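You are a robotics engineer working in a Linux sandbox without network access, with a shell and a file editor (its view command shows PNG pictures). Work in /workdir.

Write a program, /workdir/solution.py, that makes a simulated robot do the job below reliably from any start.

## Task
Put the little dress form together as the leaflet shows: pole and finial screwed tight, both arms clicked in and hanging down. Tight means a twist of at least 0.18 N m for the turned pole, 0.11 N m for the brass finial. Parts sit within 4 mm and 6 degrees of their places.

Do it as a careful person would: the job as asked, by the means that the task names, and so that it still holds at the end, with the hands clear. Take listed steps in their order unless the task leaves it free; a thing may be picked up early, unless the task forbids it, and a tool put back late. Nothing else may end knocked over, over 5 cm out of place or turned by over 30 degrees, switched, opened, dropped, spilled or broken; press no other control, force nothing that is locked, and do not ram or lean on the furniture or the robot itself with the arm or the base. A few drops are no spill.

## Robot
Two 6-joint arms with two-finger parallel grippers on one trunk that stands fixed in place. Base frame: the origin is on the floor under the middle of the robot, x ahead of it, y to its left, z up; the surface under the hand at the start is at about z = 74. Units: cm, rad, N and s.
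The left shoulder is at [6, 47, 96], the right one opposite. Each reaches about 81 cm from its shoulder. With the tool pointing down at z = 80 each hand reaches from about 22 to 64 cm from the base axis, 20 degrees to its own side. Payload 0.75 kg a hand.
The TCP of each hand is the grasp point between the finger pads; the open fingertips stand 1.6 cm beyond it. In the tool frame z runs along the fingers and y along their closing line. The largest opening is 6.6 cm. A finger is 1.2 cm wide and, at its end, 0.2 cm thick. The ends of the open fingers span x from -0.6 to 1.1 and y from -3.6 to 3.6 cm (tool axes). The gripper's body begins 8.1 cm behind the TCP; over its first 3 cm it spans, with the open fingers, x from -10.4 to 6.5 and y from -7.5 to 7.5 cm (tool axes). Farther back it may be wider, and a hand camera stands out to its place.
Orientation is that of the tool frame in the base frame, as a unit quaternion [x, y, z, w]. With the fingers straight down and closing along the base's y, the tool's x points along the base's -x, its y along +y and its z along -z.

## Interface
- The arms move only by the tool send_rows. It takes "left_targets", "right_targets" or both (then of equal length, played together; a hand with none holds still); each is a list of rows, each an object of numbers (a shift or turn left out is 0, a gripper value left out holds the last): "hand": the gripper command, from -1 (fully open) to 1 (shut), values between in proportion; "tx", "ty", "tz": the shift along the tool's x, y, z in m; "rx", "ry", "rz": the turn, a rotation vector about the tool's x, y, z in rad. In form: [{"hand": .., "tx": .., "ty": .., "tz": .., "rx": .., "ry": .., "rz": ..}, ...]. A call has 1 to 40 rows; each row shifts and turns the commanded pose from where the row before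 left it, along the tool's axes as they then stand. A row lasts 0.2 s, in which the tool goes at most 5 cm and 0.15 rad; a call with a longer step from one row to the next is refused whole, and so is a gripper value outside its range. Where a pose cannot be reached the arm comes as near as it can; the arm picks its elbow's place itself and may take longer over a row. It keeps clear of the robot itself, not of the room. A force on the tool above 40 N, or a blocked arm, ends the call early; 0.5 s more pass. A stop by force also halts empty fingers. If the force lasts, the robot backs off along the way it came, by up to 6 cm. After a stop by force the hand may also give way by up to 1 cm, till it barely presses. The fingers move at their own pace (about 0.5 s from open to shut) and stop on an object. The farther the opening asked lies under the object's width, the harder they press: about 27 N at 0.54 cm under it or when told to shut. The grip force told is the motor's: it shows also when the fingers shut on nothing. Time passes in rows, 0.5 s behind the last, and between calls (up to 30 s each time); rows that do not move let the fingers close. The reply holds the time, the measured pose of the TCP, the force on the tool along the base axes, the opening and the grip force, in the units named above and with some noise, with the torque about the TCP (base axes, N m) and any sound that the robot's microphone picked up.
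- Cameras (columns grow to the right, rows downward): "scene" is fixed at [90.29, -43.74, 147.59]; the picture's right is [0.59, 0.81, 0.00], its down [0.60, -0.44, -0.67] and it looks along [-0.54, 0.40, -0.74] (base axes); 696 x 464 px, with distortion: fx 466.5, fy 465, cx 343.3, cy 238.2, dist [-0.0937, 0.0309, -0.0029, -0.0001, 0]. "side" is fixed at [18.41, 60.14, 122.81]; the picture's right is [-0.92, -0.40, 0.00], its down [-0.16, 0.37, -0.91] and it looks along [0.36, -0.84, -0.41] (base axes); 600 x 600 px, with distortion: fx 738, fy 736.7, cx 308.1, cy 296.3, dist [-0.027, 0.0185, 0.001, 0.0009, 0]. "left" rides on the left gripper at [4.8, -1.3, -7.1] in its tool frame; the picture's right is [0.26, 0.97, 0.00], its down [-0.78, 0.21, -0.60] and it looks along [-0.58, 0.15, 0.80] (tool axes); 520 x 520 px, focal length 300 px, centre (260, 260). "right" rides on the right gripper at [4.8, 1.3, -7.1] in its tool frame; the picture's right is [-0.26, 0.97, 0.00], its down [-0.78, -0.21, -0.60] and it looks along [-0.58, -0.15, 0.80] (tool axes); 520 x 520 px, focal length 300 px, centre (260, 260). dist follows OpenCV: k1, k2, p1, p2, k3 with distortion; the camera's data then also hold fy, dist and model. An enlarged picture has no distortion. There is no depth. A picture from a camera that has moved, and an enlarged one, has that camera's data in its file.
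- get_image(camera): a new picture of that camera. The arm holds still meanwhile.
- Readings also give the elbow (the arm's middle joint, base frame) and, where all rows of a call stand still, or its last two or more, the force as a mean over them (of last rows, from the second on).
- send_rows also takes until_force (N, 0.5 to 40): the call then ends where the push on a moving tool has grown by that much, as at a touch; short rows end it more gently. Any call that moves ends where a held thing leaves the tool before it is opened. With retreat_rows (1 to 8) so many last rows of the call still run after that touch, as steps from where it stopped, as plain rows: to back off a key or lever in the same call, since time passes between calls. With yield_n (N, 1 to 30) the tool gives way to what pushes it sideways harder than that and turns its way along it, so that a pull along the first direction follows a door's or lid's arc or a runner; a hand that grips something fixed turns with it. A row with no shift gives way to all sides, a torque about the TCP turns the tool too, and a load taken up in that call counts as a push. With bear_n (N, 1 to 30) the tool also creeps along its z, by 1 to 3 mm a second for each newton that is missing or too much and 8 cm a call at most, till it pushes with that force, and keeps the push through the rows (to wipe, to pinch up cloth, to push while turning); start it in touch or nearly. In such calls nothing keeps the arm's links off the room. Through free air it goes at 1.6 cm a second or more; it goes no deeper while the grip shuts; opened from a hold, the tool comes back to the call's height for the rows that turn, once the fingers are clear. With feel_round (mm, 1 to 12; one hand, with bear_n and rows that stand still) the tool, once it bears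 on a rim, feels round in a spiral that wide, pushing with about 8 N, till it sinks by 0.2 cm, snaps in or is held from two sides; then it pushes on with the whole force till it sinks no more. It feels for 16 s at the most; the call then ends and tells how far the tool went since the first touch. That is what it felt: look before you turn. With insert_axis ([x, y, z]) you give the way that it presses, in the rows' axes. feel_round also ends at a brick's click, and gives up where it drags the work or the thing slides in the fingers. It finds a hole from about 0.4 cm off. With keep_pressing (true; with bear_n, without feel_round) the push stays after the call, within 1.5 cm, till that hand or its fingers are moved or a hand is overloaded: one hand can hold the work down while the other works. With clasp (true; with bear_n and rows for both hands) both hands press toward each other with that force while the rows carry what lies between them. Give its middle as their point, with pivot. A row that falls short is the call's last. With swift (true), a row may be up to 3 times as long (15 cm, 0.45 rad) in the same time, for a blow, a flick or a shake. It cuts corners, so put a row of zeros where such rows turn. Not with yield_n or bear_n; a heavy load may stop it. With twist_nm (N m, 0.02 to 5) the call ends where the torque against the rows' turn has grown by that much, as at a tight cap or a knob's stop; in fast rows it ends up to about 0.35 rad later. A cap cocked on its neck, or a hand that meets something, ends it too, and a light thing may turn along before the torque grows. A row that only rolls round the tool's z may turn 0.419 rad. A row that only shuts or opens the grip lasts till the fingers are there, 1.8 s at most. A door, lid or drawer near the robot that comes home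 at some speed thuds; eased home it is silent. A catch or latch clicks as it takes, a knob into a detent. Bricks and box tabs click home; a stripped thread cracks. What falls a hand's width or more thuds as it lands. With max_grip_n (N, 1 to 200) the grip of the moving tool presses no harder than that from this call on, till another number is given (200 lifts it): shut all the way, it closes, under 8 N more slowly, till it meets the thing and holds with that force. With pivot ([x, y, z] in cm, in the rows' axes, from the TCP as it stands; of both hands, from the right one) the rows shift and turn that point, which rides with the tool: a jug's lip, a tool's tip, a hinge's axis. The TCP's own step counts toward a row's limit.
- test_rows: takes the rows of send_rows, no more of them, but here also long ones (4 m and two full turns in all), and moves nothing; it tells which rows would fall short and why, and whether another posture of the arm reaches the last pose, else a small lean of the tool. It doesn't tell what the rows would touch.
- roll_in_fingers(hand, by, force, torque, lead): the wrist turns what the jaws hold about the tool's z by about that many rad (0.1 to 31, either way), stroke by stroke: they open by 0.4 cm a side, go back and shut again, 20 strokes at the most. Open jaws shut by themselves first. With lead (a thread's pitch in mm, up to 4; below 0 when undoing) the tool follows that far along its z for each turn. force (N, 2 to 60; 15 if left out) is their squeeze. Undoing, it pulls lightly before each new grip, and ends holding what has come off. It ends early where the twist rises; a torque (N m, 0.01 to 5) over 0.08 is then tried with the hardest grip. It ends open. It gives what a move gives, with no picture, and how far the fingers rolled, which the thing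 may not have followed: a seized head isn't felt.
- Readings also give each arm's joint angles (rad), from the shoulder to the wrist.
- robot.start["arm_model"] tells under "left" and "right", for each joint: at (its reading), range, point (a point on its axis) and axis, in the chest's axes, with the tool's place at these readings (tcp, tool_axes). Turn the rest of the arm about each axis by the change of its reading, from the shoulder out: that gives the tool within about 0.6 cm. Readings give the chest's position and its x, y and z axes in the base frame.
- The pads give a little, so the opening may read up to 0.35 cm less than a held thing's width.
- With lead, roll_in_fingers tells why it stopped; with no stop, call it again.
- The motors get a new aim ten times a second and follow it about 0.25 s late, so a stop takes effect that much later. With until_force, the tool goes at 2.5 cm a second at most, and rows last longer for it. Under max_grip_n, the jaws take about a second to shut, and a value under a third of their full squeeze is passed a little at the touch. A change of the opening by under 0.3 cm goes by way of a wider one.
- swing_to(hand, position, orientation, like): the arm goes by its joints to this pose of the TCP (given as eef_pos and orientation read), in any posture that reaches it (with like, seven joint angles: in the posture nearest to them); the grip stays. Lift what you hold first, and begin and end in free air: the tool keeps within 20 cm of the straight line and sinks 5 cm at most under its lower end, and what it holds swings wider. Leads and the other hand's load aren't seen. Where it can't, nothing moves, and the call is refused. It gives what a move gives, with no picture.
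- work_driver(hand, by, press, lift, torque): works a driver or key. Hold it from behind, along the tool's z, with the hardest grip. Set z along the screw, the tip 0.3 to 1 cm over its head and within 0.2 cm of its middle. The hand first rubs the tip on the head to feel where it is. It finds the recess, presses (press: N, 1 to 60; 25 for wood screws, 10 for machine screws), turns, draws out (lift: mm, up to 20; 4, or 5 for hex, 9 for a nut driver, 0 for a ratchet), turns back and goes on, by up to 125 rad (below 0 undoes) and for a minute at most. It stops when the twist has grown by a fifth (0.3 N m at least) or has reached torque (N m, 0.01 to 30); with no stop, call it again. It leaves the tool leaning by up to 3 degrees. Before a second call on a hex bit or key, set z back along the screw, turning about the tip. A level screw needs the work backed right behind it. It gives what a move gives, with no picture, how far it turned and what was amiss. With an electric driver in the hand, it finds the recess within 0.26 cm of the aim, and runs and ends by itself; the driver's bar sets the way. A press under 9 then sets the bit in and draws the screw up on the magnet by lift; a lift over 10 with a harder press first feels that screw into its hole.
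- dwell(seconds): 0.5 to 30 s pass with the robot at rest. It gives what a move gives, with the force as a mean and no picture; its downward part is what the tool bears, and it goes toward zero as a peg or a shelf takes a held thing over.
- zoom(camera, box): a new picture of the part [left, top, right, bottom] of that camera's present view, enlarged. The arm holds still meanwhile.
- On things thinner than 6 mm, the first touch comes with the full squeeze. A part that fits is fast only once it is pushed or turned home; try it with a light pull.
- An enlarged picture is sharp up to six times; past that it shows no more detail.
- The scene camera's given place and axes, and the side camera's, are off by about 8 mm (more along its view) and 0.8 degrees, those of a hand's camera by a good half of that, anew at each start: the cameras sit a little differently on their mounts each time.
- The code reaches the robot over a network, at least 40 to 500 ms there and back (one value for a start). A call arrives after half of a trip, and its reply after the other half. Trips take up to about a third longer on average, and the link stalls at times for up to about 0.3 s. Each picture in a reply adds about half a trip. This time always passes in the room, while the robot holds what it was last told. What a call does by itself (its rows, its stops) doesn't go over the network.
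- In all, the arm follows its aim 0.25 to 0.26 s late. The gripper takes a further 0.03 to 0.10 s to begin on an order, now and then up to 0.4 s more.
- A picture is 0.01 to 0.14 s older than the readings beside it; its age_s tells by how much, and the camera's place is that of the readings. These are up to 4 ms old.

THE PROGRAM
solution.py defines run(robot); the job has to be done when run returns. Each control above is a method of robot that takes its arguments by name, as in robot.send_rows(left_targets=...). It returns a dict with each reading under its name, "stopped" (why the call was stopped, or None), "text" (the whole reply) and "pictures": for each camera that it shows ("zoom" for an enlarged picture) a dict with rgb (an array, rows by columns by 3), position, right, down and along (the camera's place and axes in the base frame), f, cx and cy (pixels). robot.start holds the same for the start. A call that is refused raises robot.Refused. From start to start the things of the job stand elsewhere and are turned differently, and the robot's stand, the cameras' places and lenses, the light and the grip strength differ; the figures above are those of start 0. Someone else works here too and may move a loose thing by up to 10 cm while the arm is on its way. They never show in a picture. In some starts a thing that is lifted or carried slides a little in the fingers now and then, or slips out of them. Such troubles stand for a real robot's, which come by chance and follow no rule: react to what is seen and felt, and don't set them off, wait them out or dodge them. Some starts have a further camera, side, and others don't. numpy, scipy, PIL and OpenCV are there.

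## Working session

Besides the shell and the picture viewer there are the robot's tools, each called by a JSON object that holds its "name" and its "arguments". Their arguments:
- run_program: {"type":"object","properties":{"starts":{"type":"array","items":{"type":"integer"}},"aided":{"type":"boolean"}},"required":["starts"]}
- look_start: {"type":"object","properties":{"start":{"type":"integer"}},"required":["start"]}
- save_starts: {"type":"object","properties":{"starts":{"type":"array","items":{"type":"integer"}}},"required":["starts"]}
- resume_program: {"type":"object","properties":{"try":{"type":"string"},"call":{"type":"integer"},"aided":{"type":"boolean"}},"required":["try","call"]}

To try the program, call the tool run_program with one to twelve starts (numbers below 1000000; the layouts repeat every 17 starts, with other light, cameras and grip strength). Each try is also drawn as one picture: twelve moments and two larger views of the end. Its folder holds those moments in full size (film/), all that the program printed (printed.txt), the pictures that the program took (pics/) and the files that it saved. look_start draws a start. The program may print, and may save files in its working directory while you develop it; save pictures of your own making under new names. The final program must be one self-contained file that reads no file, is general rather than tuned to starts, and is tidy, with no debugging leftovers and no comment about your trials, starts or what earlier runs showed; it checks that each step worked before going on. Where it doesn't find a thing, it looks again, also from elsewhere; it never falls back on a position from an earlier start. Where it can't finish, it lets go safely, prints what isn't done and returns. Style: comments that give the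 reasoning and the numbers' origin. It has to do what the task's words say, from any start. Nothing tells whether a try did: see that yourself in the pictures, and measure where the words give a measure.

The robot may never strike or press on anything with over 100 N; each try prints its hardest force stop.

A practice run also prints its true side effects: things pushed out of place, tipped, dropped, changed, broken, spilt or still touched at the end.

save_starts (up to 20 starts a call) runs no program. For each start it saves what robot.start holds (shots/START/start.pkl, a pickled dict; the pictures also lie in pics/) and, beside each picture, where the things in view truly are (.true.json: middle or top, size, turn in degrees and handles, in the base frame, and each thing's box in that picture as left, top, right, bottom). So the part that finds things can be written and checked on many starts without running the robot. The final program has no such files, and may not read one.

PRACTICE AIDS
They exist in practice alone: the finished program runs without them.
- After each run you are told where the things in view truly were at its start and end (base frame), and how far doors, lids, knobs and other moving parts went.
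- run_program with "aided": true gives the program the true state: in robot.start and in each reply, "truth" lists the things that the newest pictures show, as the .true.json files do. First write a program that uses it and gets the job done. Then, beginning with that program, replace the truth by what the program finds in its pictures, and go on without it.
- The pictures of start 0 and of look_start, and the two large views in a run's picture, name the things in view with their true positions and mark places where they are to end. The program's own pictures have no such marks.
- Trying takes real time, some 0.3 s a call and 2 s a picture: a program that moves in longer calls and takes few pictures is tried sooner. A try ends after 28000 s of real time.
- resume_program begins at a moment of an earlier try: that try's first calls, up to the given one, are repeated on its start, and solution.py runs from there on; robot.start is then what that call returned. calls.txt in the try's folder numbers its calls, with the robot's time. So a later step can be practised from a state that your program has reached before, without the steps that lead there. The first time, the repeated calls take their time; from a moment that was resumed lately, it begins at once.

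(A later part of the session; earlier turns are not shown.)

```bash
cd /workdir && cat src/70_sight.py src/25_shapes.py src/40_belief.py
```

```text
# ---------------------------------------------------------------------------------------------
# Sight: aiming a camera, and feeding what it shows to the belief
# ---------------------------------------------------------------------------------------------
FOUND_PRIOR = np.diag([0.25, 0.25, 0.1, 0.015, 0.015, 0.1]) ** 2  # of a guess from a search


class Sight:
    def __init__(self, robot, belief, room):
        self.robot, self.belief, self.room = robot, belief, room
        self.fixed = [Camera(belief, None, camera_pose(picture), [0.8] * 3 + [0.012] * 3, name, robot)
                      for name, picture in robot.start["pictures"].items() if name not in SHOULDER]

    def snap(self, camera, points=None, border=0.0):
        """A new picture, enlarged to the points and `border` cm round them if they are given."""
        lens, name, box_ = camera.preview(), camera.name, None
        if points is not None:
            pixel = np.clip(lens.project(points), 0, lens.size)
            border = border * lens.focal / np.linalg.norm(np.mean(points, 0) - lens.eye)
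            # Enlarged pictures keep the camera's proportions, and are sharp up to six times.
            part = max(((np.ptp(pixel, axis=0) + 2 * border) / lens.size).max(), 1 / 6)
            if part < 0.85:
                half = lens.size * part / 2
                middle = np.clip((pixel.min(0) + pixel.max(0)) / 2, half, lens.size - half)
                box_ = [int(round(v)) for v in np.r_[middle - half, middle + half]]
        if box_ is None:
            picture = self.robot.get_image(camera=name)["pictures"][name]
        else:
            picture = self.robot.zoom(camera=name, box=box_)["pictures"]["zoom"]
        for hand in self.room.hands:
            if hand.camera is camera:
                hand.locate(camera_pose(picture) @ inverse(hand.mount), hand.joints, 0.01)
        view = View(picture)
        view.camera, view.pose = camera, camera.pose
        view.joints = None if camera.parent is None else camera.parent.joints
        return view

    def relative(self, part, node):
        """How the part's pose, seen from a camera or another node, depends on the state."""
        point = part.pose[:3, 3]
        return part.sensitivity(point) - node.sensitivity(point)

    def doubt(self, part, node, point=None):
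        """The largest standard deviation of where a point of the part is, seen from node."""
        point = part.centre if point is None else point
        spread = self.belief.spread(part.sensitivity(point) - node.sensitivity(point))
        return np.sqrt(np.linalg.eigvalsh(spread[:3, :3])[-1])

    def fit(self, view, part):
        return Fit(view, part.solids, part.pose, self.belief.spread(self.relative(part, view.camera)),
                   self.room.screens(view.camera, [part]))

    def best_spin(self, view, part):
        """A fit finds a stuffed part's turn about its length only from within 0.1 rad or so.
        Where that is less certain, this tries one after the other for the most edges matched."""
        prior = self.belief.spread(self.relative(part, view.camera))
        spin = np.r_[0, 0, 0, (part.pose @ part.solids[0].pose)[:3, 2]]
        sd = np.sqrt(spin @ prior @ spin)
        if not part.stuffed or sd < 0.12:
            return 0.0
        prior = prior - np.outer(prior @ spin, prior @ spin) / (sd ** 2 + 0.08 ** 2)
        screens, steps = self.room.screens(view.camera, [part]), min(int(2.8 * sd / 0.2), 15)

        def merit(angle):
            pose = part.spun(part.pose, angle)
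            if angle and carry(pose, part.points)[:, 2].min() < TABLE_Z - 0.4:
                return -np.inf
            fit = Fit(view, part.solids, pose, prior, screens)
            return fit.count * (fit.support - 0.55) - 1.5 * (angle / sd) ** 2

        return max(np.arange(-steps, steps + 1) * 0.2, key=merit)

    def take_in(self, view, part, fit):
        """A whole fit may be off by 0.2 mm and 4 mrad, and its size tells the distance to 0.4 %."""
        along = np.r_[(part.pose[:3, 3] - view.eye) * 0.004, 0, 0, 0]
        slop = np.diag([0.02] * 3 + [0.004] * 3) ** 2 + np.outer(along, along)
        fade = np.linalg.inv(np.eye(6) + fit.information @ slop)
        self.belief.update(self.relative(part, view.camera), fade @ fit.information, fade @ fit.evidence)
        view.pose = view.camera.pose

    def measure(self, view, part):
        """True if the part shows where it is believed to be, False if not, None if it is hidden."""
        middle = view.project(part.centre)
        reach = part.size * view.focal / np.linalg.norm(part.centre - view.eye)
        if (middle < -reach).any() or (middle > view.size + reach).any() or \
                (part.centre - view.eye) @ view.pose[:3, 2] < 2:
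            return None
        view.pose, before = view.camera.pose, part.local
        part.local = part.spun(before, self.best_spin(view, part))
        fit = self.fit(view, part)
        verdict = bool(fit.support >= 0.62 and fit.surprise <= 35) if fit.count >= (20 if fit.share > 0.25 else 60) else None
        # Where the search was wide, a partial match may well be something else.
        if verdict and self.doubt(part, view.camera) > 0.3 * part.girth and (fit.share < 0.7 or fit.support < 0.75):
            verdict = None
        if verdict:
            self.take_in(view, part, fit)
        else:
            part.local = before
        return verdict

    def measure_all(self, view, first=()):
        """Fit every known part. Large, hard and well-known ones go first and steady the others.
        If most of those then fail, the first match was a false one and is taken back."""
        parts = sorted((p for p in self.room.parts if p.known),
                       key=lambda p: self.doubt(p, view.camera) / p.girth * (1 + 2 * p.stuffed) - 0.02 * (p in first))
        saved, loose = self.belief.save(), {p: self.doubt(p, view.camera) > 0.4 for p in parts}
        for _ in range(3):
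            seen = {part: self.measure(view, part) for part in parts}
            shown = [part for part in parts if seen[part]]
            if not shown or not loose[shown[0]] or list(seen.values()).count(False) <= len(shown):
                return seen | {p: self.measure(view, p) for p in first if shown and p.known and seen[p] is None}
            self.belief.restore(saved)
            parts.append(parts.pop(parts.index(shown[0])))
        return dict.fromkeys(parts)

    def look(self, camera, *parts, points=None):
        """Take a picture of these parts, or of these points on them, and tell which showed.
        Those that are not quite in their places are sought round about."""
        if points is None:
            points = np.vstack([p.corners for p in parts])
        view = self.snap(camera, points, 0.6 + 2.5 * max(self.doubt(p, camera) for p in parts))
        before, roots = self.belief.save(), [p.root for p in parts]
        seen = self.measure_all(view, parts)
        astray = [p for p in seen if seen[p] is False and p.root in roots]
        if astray:
            after = self.belief.save()
            self.belief.restore(before)
            for part in astray:
                if not any(p is not part and p.rides_on(part) for p in astray):
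                    part.unsettle()
            again = self.measure_all(view, parts)
            if sum(map(bool, again.values())) > sum(map(bool, seen.values())):
                seen = again
            else:
                self.belief.restore(after)
        return [seen.get(part) for part in parts]

    def scan(self, camera, points=None):
        """Take a wide view, measure the known parts in it and make it ready for searching."""
        view = self.snap(camera, points, 2)
        seen = self.measure_all(view)
        search = Search(view, self.room.screens(camera, self.room.parts))
        search.seen = seen
        return search

    def judge(self, part, pose, searches):
        """(weight of evidence, mean edge support, mean colour match, fitted pose) over the views."""
        rows, screens = [], self.room.part_screens([part])
        for search in searches:
            hiding = search.robot_screens() + screens
            if search.view.shows(carry(pose, part.hull.corners), hiding).mean() > 0.3:
                fit = Fit(search.view, part.solids, pose, FOUND_PRIOR, hiding)
                if fit.share > 0.4 and fit.count >= 15:
                    rows.append([fit.share, fit.edges.px_per_cm, fit.support, search.colour_match(part.solids, fit.pose, hiding),
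                                 *fit.twist * [1, 1, 0, 0, 0, 1]])
        if not rows:
            return 0, 0, 0, pose
        rows = np.array(rows)
        support, tint, *twist = np.average(rows[:, 2:], 0, rows[:, 0] * np.minimum(rows[:, 1], 16))
        return rows[:, 0].sum(), support, tint, nudged(pose, np.array(twist))

    def find(self, part, searches, evidence=1.6, sweep=True):
        """Search the views for a loose part. What one of them suggests must hold up in all."""
        others = [p for p in self.room.parts if p.known and not p.rides_on(part)]
        candidates = [(1, part.pose)] if part.known else []
        ways = [part.rests()] + [part.falls()] * (part.lost and part.solids not in (ARM, FOOT, COLLAR))
        for search in searches:
            search.refresh()
        for search in searches[:6 * sweep]:
            for guess in itertools.chain(*(search.guesses(part.solids, rests, [p.corners for p in others])
                                           for rests in ways)):
                _, support, tint, pose = self.judge(part, guess, [search])
                points = carry(pose, part.points)
                if support > 0.55 and tint > 0.3 and \
                        all(p.hull.distance(carry(inverse(p.pose), points)).min() > -0.3 for p in others):
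                    candidates.append((support, pose))
        twins = [twin for pose in distinct(candidates, 5) for twin in part.twins(pose)]
        for keep in (3, 1):
            verdicts = [self.judge(part, pose, searches) for pose in twins]
            verdicts = sorted((v for v in verdicts if v[0] >= evidence), key=lambda v: -v[1] - 0.6 * v[2])[:keep]
            twins = [v[3] for v in verdicts]
        if not verdicts:
            return False
        _, support, tint, pose = verdicts[0]
        if support < (0.62 if part.stuffed else 0.76) or support + 0.6 * tint < 1.0:
            return False
        sinking, tilting = (0.02, 0.015) if part.solids is ARM else (0.02, 0.001) if abs(pose[2, 2]) > 0.9 else (0.3, 0.04)
        part.put(None, pose, [0.8, 0.8, sinking, tilting, tilting, 0.06])
        part.known = True
        return True

    def viewpoints(self, hand, target, distances, rolls=(0,)):
        """(posture, direction from target to camera, distance) that put target a little above
        the picture's middle, where the fingers are not."""
        mount = hand.camera.local
        ray = mount[:3, :3] @ unit([0, -0.22, 1])
        across = unit(np.array([0, 1, 0]) - ray * ray[1])
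        in_tool = np.c_[np.cross(across, ray), across, ray]
        outward = heading(target - hand.shoulder)
        for azimuth, elevation, distance, roll in itertools.product(
                outward + np.arange(-120, 121, 20) * DEG, np.arange(12, 90, 12) * DEG, distances, rolls):
            axes = tool_axes(azimuth, np.pi / 2 - elevation, roll)
            R = axes @ in_tool.T
            for q in hand.postures(frame(target - distance * axes[:, 2] - R @ mount[:3, 3], R)):
                yield q, -axes[:, 2], distance

    def aim(self, hand, points, distance, dislike, rolls=(0,), but=(), part=None):
        """Move to the least disliked viewpoint that shows most of the points. It is disliked the
        more, the less it shows of the edges of `part`."""
        points = np.atleast_2d(points)
        viewpoints = self.viewpoints(hand, points.mean(0), distance * np.array([1, 1.3, 1.7]), rolls)
        queue = sorted((dislike(direction) + 0.8 * np.log(far / distance) + 0.06 * np.abs(q - hand.joints).sum()
                        + 0.15 * abs(q[3]) + 0.3 * (q[4] < 0), False, tuple(q)) for q, direction, far in viewpoints)
        screens, ways_tried = self.room.screens(hand.camera, [hand, *but]), 0
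        while queue and ways_tried < 4:
            cost, checked, q = heapq.heappop(queue)
            if checked:
                try:
                    way = self.room.plan(hand, np.array(q), OPEN)
                except Trouble:
                    ways_tried += 1
                    continue
                hand.travel(way, gap=OPEN)
                return True
            view = hand.camera.preview(hand.linkage.tool(np.array(q)) @ hand.camera.local)
            if view.shows(points, screens).mean() >= 0.7 and \
                    self.room.clearance(hand, q, OPEN, floor=self.room.floor - 0.5, enough=3.5)[0] >= 3:
                if part is not None:
                    hiding = self.room.screens(hand.camera, [hand, part])
                    cost += 6 * max(0.5 - Edges(view, part.solids, part.pose, hiding, 2).share, 0)
                heapq.heappush(queue, (cost, True, q))
        return False


def from_about(azimuth, elevation):
    """A dislike for viewpoints: their angle from this direction, as seen from the target."""
    wish = level(azimuth) * np.cos(elevation) + UP * np.sin(elevation)
    return lambda direction: 1.5 * angle_between(direction, wish)
# The parts, measured from enlarged pictures. Each has its origin in the middle of its underside,
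# but for the padded arm: its origin is where the peg leaves the washer, the peg runs along x.
FOOT = [Lathe("iron", [(0, 0, 0), (0, 0, 5.484), (0.402, 0, 5.476), (0.512, 0, 5.405), (1.27, 0, 2.697),
                       (1.851, 0, 1.715), (2.2, 1, 1.7), (2.2, 0, 0)]),
        Lathe("steel", [(2.2, 0, 0), (2.2, 1, 0.29), (3.864, 0, 0.29), (4, 0, 0.19), (4, 0, 0)])]
DISH = [Lathe("brass", [(0, 0, 0.39), (0, 0, 2.362), (0.308, 0, 2.781), (1.42, 1, 2.784), (1.42, 1, 2.634),
                        (0.632, 1, 2.536), (0.424, 1, 0.339), (0, 0, 0.39)])]
POLE = [Lathe("wood", [(0, 0, 0), (0, 0, 1.368), (0.6, 0, 1.38), (1.12, 0, 0.9), (1.618, 0, 0.891),
                       (2.889, 0, 1.304), (3.593, 0, 1.283), (4.238, 0, 1.235), (5.212, 0, 0.906),
                       (5.86, 0, 0.79), (6.15, 0, 1.17), (6.45, 1, 1.19), (6.5, 0, 0)]),
        Lathe("steel", [(6.5, 0, 0), (6.5, 1, 0.5), (12.178, 0, 0.495), (12.6, 0, 0.294), (12.6, 0, 0)])]
COLLAR = [Lathe("brass", [(0, 0, 0.55), (0, 0, 1.354), (0.14, 0, 1.51), (1.221, 1, 1.504), (1.375, 1, 1.356),
                          (1.38, 1, 0.62), (1.271, 1, 0.54), (0, 0, 0.55)])]
CAP = [Lathe("wood", [(0, 0, 0.3), (0, 0, 1.374), (0.136, 0, 1.527), (0.854, 0, 1.532), (0.998, 0, 1.163),
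                      (1.004, 1, 0.279), (0, 0, 0.3)])]
FINIAL = [Lathe("brass", [(0, 0, 0), (0, 0, 0.831), (0.237, 0, 0.848), (0.633, 0, 0.601), (0.993, 0, 0.638),
                          (1.42, 0, 1.136), (2.337, 0, 1.206), (3.063, 0, 0.515), (3.584, 0, 0.102), (3.6, 0, 0)])]
SOCKET = np.array([5.0, 0.1, 15.48])  # mouth of the hole in the shoulder on the torso's +x side
TORSO = [Lathe("linen", [(0, 0, 0), (0, 0, 3.83, 0.08, 0.58, 0, 0.07), (1.2, 0, 3.95, 0.1, 0.6, 0, 0.07),
                         (2.56, 2, 4.03, 0.12, 0.61, 0.01, 0.07), (4.2, 0, 3.62, 0.13, 0.58, 0, 0.06),
                         (6.0, 0, 3.03, 0.08, 0.48, 0, 0.06), (7.72, 2, 2.59, 0, 0.35, 0, 0.04),
                         (9.4, 0, 2.77, -0.06, 0.37, 0, 0.04), (11, 0, 3.07, -0.17, 0.42, -0.05, 0, 0.22),
                         (12.46, 2, 3.31, -0.2, 0.53, -0.07, 0.03, 0.75), (14, 0, 3.25, -0.24, 0.61, 0, 0, 0.09),
                         (15.6, 0, 2.92, 0.03, 0.88, 0.09, 0.11), (16.8, 0, 2.5, 0.25, 1.01, 0.13, 0.26),
                         (17.6, 0, 1.87, 0.15, 0.55, 0.08, 0.08), (18.38, 2, 1.4, 0.1, 0.01),
                         (20, 1, 1.31, 0, 0.01), (20, 0, 0)]),
         Lathe("brass", [(20, 0, 0), (20, 1, 0.235), (21.81, 0, 0.235), (21.9, 0, 0.16), (21.9, 0, 0)])]
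TORSO += [Lathe("wood", [(3.6, 0, 0.31), (3.92, 0, 1.045), (4.92, 1, 1.05), (5, 0, 0.97), (5, 0, 0.44),
                         (4.87, 1, 0.31), (3.6, 0, 0.31)], frame(SOCKET * [0, 1, 1], about(1, s * np.pi / 2)))
          for s in (1, -1)]
ARM = [Lathe("linen", [(-14.55, 0, 0), (-14.52, 0, 0.22), (-14.3, 0, 0.5), (-13.84, 0, 0.63), (-7, 0, 0.87),
                       (0, 0, 1.08), (0.51, 0, 0.95), (0.82, 0, 0.69), (1, 0, 0.3), (1, 0, 0)],
             frame((-1.11, 0, 0.4), about(1, 0.074))),
       Lathe("wood", [(-0.6, 0, 0), (-0.6, 0, 0.95), (0, 1, 0.95), (0, 0, 0)], frame(R=about(1, np.pi / 2))),
       Lathe("brass", [(0, 0, 0), (0, 1, 0.295), (0.74, 0, 0.29), (0.98, 0, 0.15), (0.98, 0, 0)],
             frame(R=about(1, np.pi / 2)))]
# ---------------------------------------------------------------------------------------------
# Belief: one Kalman filter over the arms' errors, the cameras' mounts and the parts' poses
# ---------------------------------------------------------------------------------------------
class Belief:
    """Holds the joint covariance. Each node keeps its own estimate and takes corrections."""

    def __init__(self):
        self.covariance, self.nodes = np.zeros((0, 0)), []

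    def add(self, node, sd):
        node.belief, node.slot = self, len(self.covariance) + np.arange(len(sd))
        self.covariance = np.pad(self.covariance, (0, len(sd)))
        self.nodes.append(node)
        self.forget(node.slot, sd)

    def forget(self, slot, sd):
        self.covariance[slot], self.covariance[:, slot] = 0, 0
        self.loosen(slot, sd)

    def loosen(self, slot, sd):
        self.covariance[slot, slot] += np.square(sd)

    def save(self):
        return self.covariance.copy(), [dict(vars(node)) for node in self.nodes]

    def restore(self, saved):
        self.covariance = saved[0].copy()
        for node, state in zip(self.nodes, saved[1]):
            vars(node).update(state)

    def blank(self):
        return np.zeros((6, len(self.covariance)))

    def spread(self, H):
        return H @ self.covariance @ H.T

    def update(self, H, information, evidence):
        """Take in a measurement of H @ state, given in information form (may be singular)."""
        PH = self.covariance @ H.T
        gain = PH @ np.linalg.inv(np.eye(len(H)) + information @ H @ PH)
        self.covariance -= gain @ information @ PH.T
        self.covariance = (self.covariance + self.covariance.T) / 2
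        change = gain @ evidence
        for node in self.nodes:
            node.correct(change[node.slot])


class Linkage:
    """Where an arm's tool truly is. The readings are off by joint offsets (the task's 2 to 6
    degrees) and by the place of the arm's base; a small wandering error covers the rest."""
    SD = np.r_[0.03, 0.02, 0.02, 0.05, 0.04, 0.04, [0.5] * 3, 0.007, 0.007, 1e-4]
    WANDER_SD = np.r_[[0.07] * 3, [0.003] * 3]

    def __init__(self, belief, side):
        self.shoulder, self.joints = SHOULDER[side], np.zeros(6)
        self.errors = np.zeros(18)  # joint offsets, twist of the base, wandering twist of the tool
        belief.add(self, np.r_[self.SD, self.WANDER_SD])

    def correct(self, change):
        self.errors = self.errors + change

    def base(self):
        return nudged(frame(self.shoulder), self.errors[6:12]) @ frame(-self.shoulder)

    def tool(self, q):
        T = self.base() @ chain(self.shoulder, q + self.errors[:6])[0]
        return frame(T[..., :3, 3] + self.errors[12:15], turn(self.errors[15:]) @ T[..., :3, :3])

    def postures(self, T):
        """The joint readings at which the tool truly is at T."""
        T = inverse(self.base()) @ nudged(T, -self.errors[12:])
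        return [q - self.errors[:6] for q in solve_arm(self.shoulder, T)]

    @property
    def pose(self):
        return self.tool(self.joints)

    def sensitivity(self, point):
        H = self.belief.blank()
        H[:, self.slot] = np.hstack([jacobian(self.shoulder, self.joints + self.errors[:6], point),
                                     screws(np.eye(3), self.shoulder, point),
                                     screws(np.eye(3), self.pose[:3, 3], point)])
        return H

    def moved_to(self, q):
        """The wandering error fades with the way that the joints have gone."""
        keep = np.exp(-np.abs(q - self.joints).sum() / 0.8)
        self.joints, slot = q, self.slot[12:]
        self.errors[12:] *= keep
        self.belief.covariance[slot] *= keep
        self.belief.covariance[:, slot] *= keep
        self.belief.loosen(slot, self.WANDER_SD * np.sqrt(1 - keep ** 2))


class Body:
    """A camera or a part. It rides on a parent (an arm or a part), or stands in the room."""

    def __init__(self, belief, parent, local, sd):
        self.parent, self.local = parent, local
        belief.add(self, sd)

    def correct(self, change):
        self.local = nudged(self.local, change)

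    @property
    def pose(self):
        return self.local if self.parent is None else self.parent.pose @ self.local

    def sensitivity(self, point):
        H = self.belief.blank() if self.parent is None else self.parent.sensitivity(point)
        axes = np.eye(3) if self.parent is None else self.parent.pose[:3, :3]
        H[:, self.slot] = screws(axes, self.pose[:3, 3], point)
        return H

    def put(self, parent, pose, sd):
        """Start afresh at this pose in the room, from now on riding on parent."""
        self.parent, self.local = parent, pose if parent is None else inverse(parent.pose) @ pose
        self.belief.forget(self.slot, sd)
```

```bash
cd /workdir && cat dev/harness.py dev/mock.py dev/build.py dev/ed.py dev/off.py dev/pics.py; cat /tmp/mall.sh
```

```text
import os,pickle,base64,zlib,time,traceback,sys
np.set_printoptions(precision=3,suppress=True,linewidth=200)
cv2.setNumThreads(1)
LOG=open('log.txt','w')
def log(*a):
    print(G['calls'],*a,file=LOG); LOG.flush()
G=dict(calls=0,t=0,truth={},reply=None,n=0,pics=True)
class Spy:
    def __init__(s,robot): s._r=robot; s.start=robot.start; s.Refused=robot.Refused
    def __getattr__(s,name):
        if name.startswith('_'): raise AttributeError(name)
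        f=getattr(s._r,name)
        def call(**k):
            r=f(**k); G['calls']+=1; G['t']=r.get('t',G['t']); G['reply']=r
            if r.get('pictures') and r.get('truth'): G['truth']=r['truth']
            odd=[l for l in r['text'].split('\n') if l.strip() and not l.startswith(('left_','right_','chest','truth','t:','left joints allow','right joints allow','stops so far'))]
            odd=[l for l in odd if not (name in('zoom','get_image','swing_to','dwell') and not r.get('stopped') and G.get('quiet',1))]
            if odd: log('TEXT',name,' | '.join(odd)[:400],[(k,r[k]) for k in r if not k.startswith(('left','right','chest','truth','text','pictures')) and k not in('t','stopped')])
            return r
        return call
    def __getstate__(s): return {}
def overlay(view,room,name,note=''):
    im=view.rgb.copy();view.pose=view.camera.pose
    for p in room.parts:
        if p.known and (p.centre-view.eye)@view.pose[:3,2]>2:
            e=Edges(view,p.solids,p.pose,room.screens(view.camera,[p]))
            if len(e.points):
                u=np.round(e.pixels(view,p.pose)[0]).astype(int); im[u[:,1],u[:,0]]=(0,255,0)
    cv2.putText(im,name+' '+note,(4,14),0,0.45,(255,255,0),1)
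    cv2.imwrite(name+'.jpg',im[:,:,::-1],[1,92])
_fit,_all=Sight.fit,Sight.measure_all
def fit(s,view,part):
    f=_fit(s,view,part)
    if f.count>=20: view.notes=getattr(view,'notes',[])+['%s %.2f/%.0f/%.1f'%(part.name.split()[-1],f.support,f.surprise,f.share)+(' d'+str(f.twist[:3].round(2)) if np.abs(f.twist[:3]).max()>.08 else '')]
    return f
_bs=Sight.best_spin
def bs(s,view,part):
    a=_bs(s,view,part)
    if a: view.notes=getattr(view,'notes',[])+['SPIN %.1f'%a]
    return a
Sight.best_spin=bs
def measure_all(s,view,first=()):
    view.notes=[]
    if 'job' in G and not os.path.exists('st/%d.pkl'%G['calls']):
        os.makedirs('st',exist_ok=True);pickle.dump(snapshot(G['job'])|dict(camera=view.camera.name,first=[s.room.parts.index(p) for p in first]),open('st/%d.pkl'%G['calls'],'wb'))
    r=_all(s,view,first);G['n']+=1;name='v%03d_%s'%(G['calls'],view.camera.name)
    log(name,'f%.0f'%view.focal,', '.join(getattr(view,'notes',[])))
    if G['pics']: overlay(view,s.room,name)
    return r
Sight.fit,Sight.measure_all=fit,measure_all
_send=Hand.send
def send(s,rows,**k):
    r=_send(s,rows,**k)
    n=sys._getframe(1).f_code.co_name
    if G.get('verbose',1): log(' '+s.side[0],n+('' if n=='feed' else str(len(rows))),'%.2f %.2f %.2f'%tuple(s.pose[:3,3]),'F %.0f %.0f %.1f'%tuple(s.force),*(['Mz',s.moment[2]] if n=='roll' else []),*(['gap',s.gap,s.grip_force] if n=='grip' else []),*(['q',s.joints.round(2)] if len(rows)>9 else []))
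    return r
Hand.send=send
def true_of(part):
    c=[t for t in G['truth'] if t['name']==part.name]
    return min(c,key=lambda t:np.linalg.norm(part.centre-t['centre'])) if c else None
def compare(job,*parts):
    for p in parts or job.parts:
        t=true_of(p)
        if t and p.known: log('  ',p.name,'est',p.centre.round(2),'est-true',(p.centre-t['centre']).round(2),'tilt est %.1f true'%(angle_between(p.pose[:3,2],UP)/DEG),t['tilt'],'yaw',t['yaw'])
def snapshot(job):
    ix=lambda x,l:None if x is None else l.index(x)
    return dict(cov=job.belief.covariance,hands=[{k:getattr(h,k) for k in('mount','command','way','shut','way_out','strength')}|dict(gap=h.gap,err=h.linkage.errors,joints=h.joints,held=ix(h.held,job.parts)) for h in job.hands],
      nodes=[(n.local,ix(n.parent,job.belief.nodes),getattr(n,'known',None)) if isinstance(n,Body) else None for n in job.belief.nodes],
      lens={c.name:(c.lens.focal,c.lens.centre,c.lens.size) for c in job.belief.nodes if isinstance(c,Camera)},calls=G['calls'],step=G.get('step',0),
      room={k:getattr(job.room,k) for k in('clutter','bare','reaches')},worker=ix(getattr(job,'worker',None),job.hands),place=getattr(job,'place',None))
def checkpoint(job,name):
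    job.robot.dwell(seconds=0.5)
    pickle.dump(snapshot(job),open('ck_%s.pkl'%name,'wb'));log('CHECKPOINT',name,G['calls'],'t',G['t'])
def restore(cls,robot,d):
    pics={}
    for n,(f,c,size) in d['lens'].items():
        pics[n]=dict(rgb=np.zeros((size[1],size[0],3),np.uint8),position=[0,0,0],right=[1,0,0],down=[0,1,0],along=[0,0,1],f=f,cx=c[0]+.5,cy=c[1]+.5)
    robot.start=dict(robot.start,pictures=pics)
    job=cls(robot)
    for n,x in zip(job.belief.nodes,d['nodes']):
        if x: n.local=x[0];n.parent=None if x[1] is None else job.belief.nodes[x[1]];n.known=x[2]
    for h,x in zip(job.hands,d['hands']):
        for k in('mount','command','way','shut','way_out','strength'): setattr(h,k,x.get(k,11.8))
        h.linkage.errors=x['err'];h.held=None if x['held'] is None else job.parts[x['held']]
    job.belief.covariance=d['cov'];vars(job.room).update(d['room']);G['calls']=d['calls']
    if d['worker'] is not None: job.worker,job.helper,job.place=job.hands[d['worker']],job.hands[1-d['worker']],d['place']
    return job
def mv(m): return 'None' if m is None else '%s cost %.1f pitch %.0f -> %s'%(m.hand.side,m.cost,angle_between(-m.grasp.local[:3,2],UP)/DEG if m.grasp else 0,m.goal[:3,3].round(0))
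def loud(cls,name,fmt=None,cmp=False):
    f=getattr(cls,name)
    def g(s,*a,**k):
        nm=[x.name if isinstance(x,Part) else x.side if isinstance(x,Hand) else mv(x) if isinstance(x,Move) else '' for x in a];t=time.process_time()
        if not fmt: log('>>',name,*nm)
        r=f(s,*a,**k)
        if fmt: log('>>',name,*nm,fmt(s,r),'cpu %.1f'%(time.process_time()-t))
        if cmp: compare(s,*[x for x in a if isinstance(x,Part)])
        return r
    setattr(cls,name,g)
loud(Carrier,'plan_work',lambda s,r:(s.worker.side,s.place,[p.name for p in r]))
loud(Carrier,'arrange',lambda s,r:mv(r))
loud(Sight,'aim',lambda s,r:r)
loud(Sight,'find',lambda s,r:r)
loud(Fitter,'standing_out',lambda s,r:'%.2f aside %.2f'%r)
for n in 'take put_down let_go insert confirm straddle steady present plug press recover free_hand look_round regrip turn_over'.split(): loud(Job,n,cmp=n in('put_down','confirm'))
_T=Trouble.__init__
def _ti(s,*a): _T(s,*a);G['where']=[f.name for f in traceback.extract_stack()[-9:-1] if f.name not in('g','<lambda>')]
Trouble.__init__=_ti
_print=print
def print(*a,**k):
    _print(*a,**k)
    if not k: log('PRINT',*a,G.get('where'))
def main(robot):
    job=restore(Job,robot,CK) if 'CK' in globals() else Job(robot);first=CK['step'] if 'CK' in globals() else 0
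    G['job']=job
    def wrap(i,name,step):
        def f():
            if G.get('step')!=i:
                G['step']=i
                if i>first: checkpoint(job,i)
            if i>=G.get('stop',99): raise SystemExit
            log('== STEP',i,name,'t',G['t'],'real %.0f cpu %.0f'%(time.time()-T0,time.process_time()));step()
            if i==0: compare(job);cv2.imwrite('map.png',(job.room.bare*120+job.room.covered(job.parts)*100).astype(np.uint8)[::-1,::-1]);log(job.room.reaches.T)
        return name,f
    steps=[wrap(i,*s) for i,s in enumerate(job.steps())][first:];job.steps=lambda:steps
    try: finish(job)
    except SystemExit: pass
    log('END t',G['t'],'real %.0f cpu %.0f'%(time.time()-T0,time.process_time()))
T0=time.time()
def seed_from_truth(job,truth,sd=0.5):
    for t in truth:
        c=np.array(t['centre']);cand=[p for p in job.parts if p.name==t['name']]
        if not cand or any(p.known and np.linalg.norm(p.centre-c)<4 for p in cand): continue
        p=[p for p in cand if not p.known]
        if not p: continue
        p=p[0];yaw=t['yaw']*DEG
        if p.name=='padded arm':
            x=level(yaw+np.pi/2);z=level(yaw)*np.sign(np.cos(yaw))+UP*.022;R=np.c_[x,np.cross(z,x),z]
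            o=c-R@p.middle;o[2]=74.99;p.put(None,frame(o,R),[sd,sd,.03,.015,.01,.05])
        else: p.put(None,frame([c[0],c[1],74],about(2,yaw)),[sd,sd,.01,.001,.001,.05*(p is job.torso)])
        p.known=True
def run(robot):
    robot=Spy(robot)
    try: main(robot)
    except Exception: log(traceback.format_exc())
"""Kinematic mock: perfect rows, looks by geometry alone. python3 dev/mock.py START..."""
exec(open('/workdir/dev/t_col.py').read().split("if __name__")[0])
import traceback
VERB=int(__import__('os').environ.get('V',0))
class Mock:
    class Refused(Exception): pass
    def __init__(s,start):
        s.start=start;s.t=0;s.calls=0;s.pics=0
        s.q={k:np.delete(start[k+'_joint angles'],2)*MIRROR[k] for k in SHOULDER}
        for k in SHOULDER:
            P=frame(start[k+'_eef_pos'],Rotation.from_quat(start[k+'_orientation']).as_matrix())
            s.q[k]=min(solve_arm(SHOULDER[k],P),key=lambda q:np.abs(q-s.q[k]).sum())
        s.cmd={k:chain(SHOULDER[k],s.q[k])[0] for k in SHOULDER};s.gap={k:6.6 for k in SHOULDER};s.gf={k:0 for k in SHOULDER};s.strokes=0;s.mz=0
    def reply(s,stopped=None):
        r=dict(stopped=stopped,t=s.t);s.calls+=1;s.t+=.3
        for k in SHOULDER:
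            P=chain(SHOULDER[k],s.q[k])[0]
            r|={k+'_eef_pos':P[:3,3],k+'_orientation':Rotation.from_matrix(P[:3,:3]).as_quat(),k+'_finger_gap':s.gap[k],k+'_grasp_force':s.gf[k],k+'_wrist_force':[0,0,0],k+'_moment':[0,0,s.mz],k+'_joint angles':np.insert(s.q[k]*MIRROR[k],2,0)}
        return r
    def dwell(s,seconds): s.t+=seconds;return s.reply()
    def swing_to(s,hand,position,orientation,like):
        s.q[hand]=np.delete(like,2)*MIRROR[hand];s.cmd[hand]=chain(SHOULDER[hand],s.q[hand])[0];s.t+=1.5;return s.reply()
    def send_rows(s,left_targets=None,right_targets=None,twist_nm=None,**o):
        for k,rows in(('left',left_targets),('right',right_targets)):
            for row in rows or ():
                sh=np.array([row.get(a,0) for a in('tx','ty','tz')])*100;tu=np.array([row.get(a,0) for a in('rx','ry','rz')],float)
                if np.linalg.norm(sh)>5 or np.linalg.norm(tu)>(.419 if not tu[:2].any() and not sh.any() else .15): raise s.Refused('long row %s %s'%(sh,tu))
                s.cmd[k]=s.cmd[k]@frame(sh,turn(tu));qs=solve_arm(SHOULDER[k],s.cmd[k])
                if not qs: raise Exception('unreachable row')
                q=min(qs,key=lambda q:np.abs(q-s.q[k]).sum())
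                if np.abs(q-s.q[k]).max()>.6: print('JUMP',k,s.q[k],q)
                # dead band
                d=q-s.q[k];s.q[k]=s.q[k]+np.sign(d)*np.maximum(np.abs(d)-Hand.BAND/2,0)
                if 'hand' in row:
                    s.gap[k]=(1-row['hand'])/2*6.6;s.gf[k]=0
                    if row['hand']==1:
                        P=chain(SHOULDER[k],s.q[k])[0]
                        p=min(s.job.parts,key=lambda p:min(np.linalg.norm(carry(p.pose@p.solids[0].pose,UP*h[0])-carry(P,UP*.9)) for h in [HOLDS[p.name]]+ARM_HOLDS*(p.solids is ARM)))
                        s.gap[k]=HOLDS[p.name][1]-.1 if p.solids is not ARM else 1.65;s.gf[k]=27
        s.t+=.5+.2*len(left_targets or right_targets)
        if twist_nm:
            s.strokes+=1
            if s.strokes%2==0: s.mz=.4;return s.reply('twist')
        if any('hand' in r for r in left_targets or right_targets): s.mz=0
        return s.reply()
def look(s,camera,*parts,points=None):
    s.robot.robot.t+=.6;s.robot.robot.pics+=1
    v=camera.preview();out=[]
    for p in parts:
        e=Edges(v,p.solids,p.pose,s.room.screens(camera,[p]),2);n=len(e.points)
        out.append(True if n>=(20 if e.share>.25 else 60) else None)
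        if VERB>1 or not out[-1] and VERB: print('      look',camera.name,p.name,n,'%.2f'%e.share,sys._getframe(1).f_code.co_name)
    return out
Sight.look=look
_push=Hand.push
def push(s,goal,force,step=.3,gain=0):
    f=sys._getframe(1);L=f.f_locals;job=L['self']
    if f.f_code.co_name=='stand': goal=job.tool_for(s,L['pose'])
    elif f.f_code.co_name=='mount': goal=job.offer(s,L['mate'],L['mate'].loose)
    return _push(s,goal,force,step,gain)
Hand.push=push
Hanger.press=lambda s,*a:s.robot.sounds.append('snap')
_cs=Job.check_screwed
def cs(s,part): part.local=frame(s.mates[part].seat[:3,3],part.local[:3,:3]);return _cs(s,part)
Job.check_screwed=cs
def survey(job):
    T=job.robot.robot.T
    for t in T:
        c=[p for p in job.parts if p.name==t['name'] and not p.known]
        if c: c[0].put(None,true_pose(t),[.05]*3+[.001]*3);c[0].known=True
    assert all(p.known for p in job.parts),[p.name for p in job.parts if not p.known]
    R=job.room;x,y=R.cells[:,:2].T;far=max(p.corners[:,0].max() for p in job.parts)+3;near=min(31,min(p.corners[:,0].min() for p in job.parts)-2)
    bare=(x>near)&(x<far)&(y>-36)&(y<36);cl=np.zeros(len(x),bool)
    for t in T:
        if t['name'] not in SH and t['centre'][2]<90 and max(t['size'][:2])<20: cl|=np.hypot(x-t['centre'][0],y-t['centre'][1])<max(t['size'][:2])/2+.7
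    R.bare=R.as_image(bare&~cl)>0;th=R.as_image(cl&bare)>0;th[1::2]=th[:,1::2]=False
    R.clutter=np.vstack([R.cells[th.ravel()]+UP*z for z in(1.5,4.4)]);R.reaches=np.array([(far,p.centre[1]) for p in job.parts])
    for h in job.hands: job.park(h)
Job.survey=survey
Job.look_round=lambda s:None
def loud(cls,name,fmt):
    f=getattr(cls,name)
    def g(s,*a,**k):
        t=time.process_time();r=f(s,*a,**k);print('   ',name,fmt(s,r,*a),'cpu %.1f'%(time.process_time()-t));return r
    setattr(cls,name,g)
def mv(m): return 'None' if m is None else '%s cost %.1f pitch %.0f -> %s'%(m.hand.side,m.cost,angle_between(-m.grasp.local[:3,2],UP)/DEG,m.goal[:3,3].round(0))
loud(Carrier,'plan_work',lambda s,r:(s.worker.side,s.place,[p.name for p in r]))
loud(Carrier,'shift',lambda s,r,p,m:(p.name,mv(m)))
loud(Carrier,'arrange',lambda s,r,p,*a:(p.name,mv(r)))
if __name__=='__main__':
  for st in sys.argv[1:]:
    r=Mock(pickle.load(open(f'/workdir/shots/{st}/start.pkl','rb')));r.T=truths(st)
    if len([t for t in r.T if t['name'] in SH])<9: r.T=truths(int(st)+17)
    job=r.job=Job(r);t0=time.process_time();print('START',st)
    for name,step in job.steps():
        try: step()
        except Trouble as e:
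            print('  TROUBLE',name,e,[f.name for f in traceback.extract_tb(e.__traceback__)][2:]);break
        if VERB: print('  done',name,'t %.0f'%r.t,'cpu %.0f'%(time.process_time()-t0))
    print('  end t %.0f calls %d pics %d cpu %.0f'%(r.t,r.calls,r.pics,time.process_time()-t0))
import glob,sys,base64,zlib
def source(extra=()):
    out=[]
    for f in sorted(glob.glob('/workdir/src/*.py'))+list(extra):
        if f.endswith('.pkl'): out.append('CK=pickle.loads(zlib.decompress(base64.b64decode(%r)))'%base64.b64encode(zlib.compress(open(f,'rb').read())))
        else: out.append(open(f).read().strip('\n'))
    return '\n\n\n'.join(out)+'\n'
if __name__=='__main__':
    open('/workdir/solution.py','w').write(source(sys.argv[1:]))
def edit(p,*pairs):
    p='/workdir/'+p;s=open(p).read()
    for a,b in pairs:
        if isinstance(a,tuple):
            i=s.index(a[0]);j=len(s) if a[1] is None else s.index(a[1],i);s=s[:i]+b+s[j:]
        else:
            assert s.count(a)>=1,(p,a);s=s.replace(a,b)
    open(p,'w').write(s)
exec(open('/workdir/dev/lib.py').read())
import os
os.makedirs('/tmp/off',exist_ok=True);os.chdir('/tmp/off')
exec(open('/workdir/dev/harness.py').read())
def log(*a): _print(*a)
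print=_print
class Fake:
    Refused=KeyError
def offline(path,cls=None):
    d=pickle.load(open('/workdir/'+path,'rb'));r=Fake();r.start=pickle.load(open('/workdir/shots/0/start.pkl','rb'))
    job=restore(cls or Job,r,d)
    for h,x in zip(job.hands,d['hands']): h.linkage.joints=x['joints']
    return job
def picture_of(run,call):
    d='/workdir/runs/'+run;calls=sorted(int(os.path.basename(f)[1:].split('_')[0]) for f in glob.glob(d+'/v[0-9]*.jpg'))
    f=sorted((f for f in glob.glob(d+'/pics/*.png') if not os.path.basename(f).startswith('000')),key=lambda f:int(os.path.basename(f).split('_')[0]))[calls.index(call)]
    p=json.load(open(f[:-4]+'.json'));p['rgb']=cv2.imread(f)[:,:,::-1].copy();return p
def show_to(job,p):
    job.robot.robot.get_image=lambda camera:dict(pictures={camera:p});job.robot.robot.zoom=lambda camera,box:dict(pictures={'zoom':p})
def replay(run,call):
    """the job as it was before this picture was measured"""
    job=offline('runs/%s/st/%d.pkl'%(run,call));d=pickle.load(open('/workdir/runs/%s/st/%d.pkl'%(run,call),'rb'))
    for h,x in zip(job.hands,d['hands']): h.gap=x['gap']
    show_to(job,picture_of(run,call));cam=[c for c in job.belief.nodes if isinstance(c,Camera) and c.name==d['camera']][0]
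    return job,cam,[job.parts[i] for i in d['first']]
"""python3 dev/pics.py RUN_DIR call call ... -> /tmp/s.png (overlays)"""
import sys,glob
sys.path.insert(0,'/workdir/dev')
from sheet import *
d=glob.glob('/workdir/runs/'+sys.argv[1]+'*')[0]
fs=[glob.glob('%s/v%03d_*.jpg'%(d,int(c)))[0] for c in sys.argv[2:]]
sheet([Image.open(f).convert('RGB') for f in fs],'/tmp/s.png',cols=min(3,len(fs)) if len(fs)!=4 else 2,size=440 if len(fs)>4 or len(fs)==3 else 520)
cd /workdir; export OMP_NUM_THREADS=1 OPENBLAS_NUM_THREADS=1
(python3 dev/mock.py ${A:-0 1 2 3 4 5 6 7 8} > /tmp/m1.txt 2>&1 &  python3 dev/mock.py ${B:-9 10 11 12 13 14 15 16} > /tmp/m2.txt 2>&1; wait)
cat /tmp/m1.txt /tmp/m2.txt | sed -e "s/ cpu [0-9]*\.[0-9]$//" -e "s/cost //; s/pitch /p/; s/    arrange /  /; s/[(')]//g; s/ -> .*//; s/left/L/; s/right/R/; s/  */ /g; s/\(iron\|pin\|turned\|brass\|linen\|neck\|padded\) //g; s/, \([LR]\)/ \1/; s/plan_work//; s/array//" | tr '\n' ';' | sed 's/START/\nS/g' | cut -c1-420; echo
```

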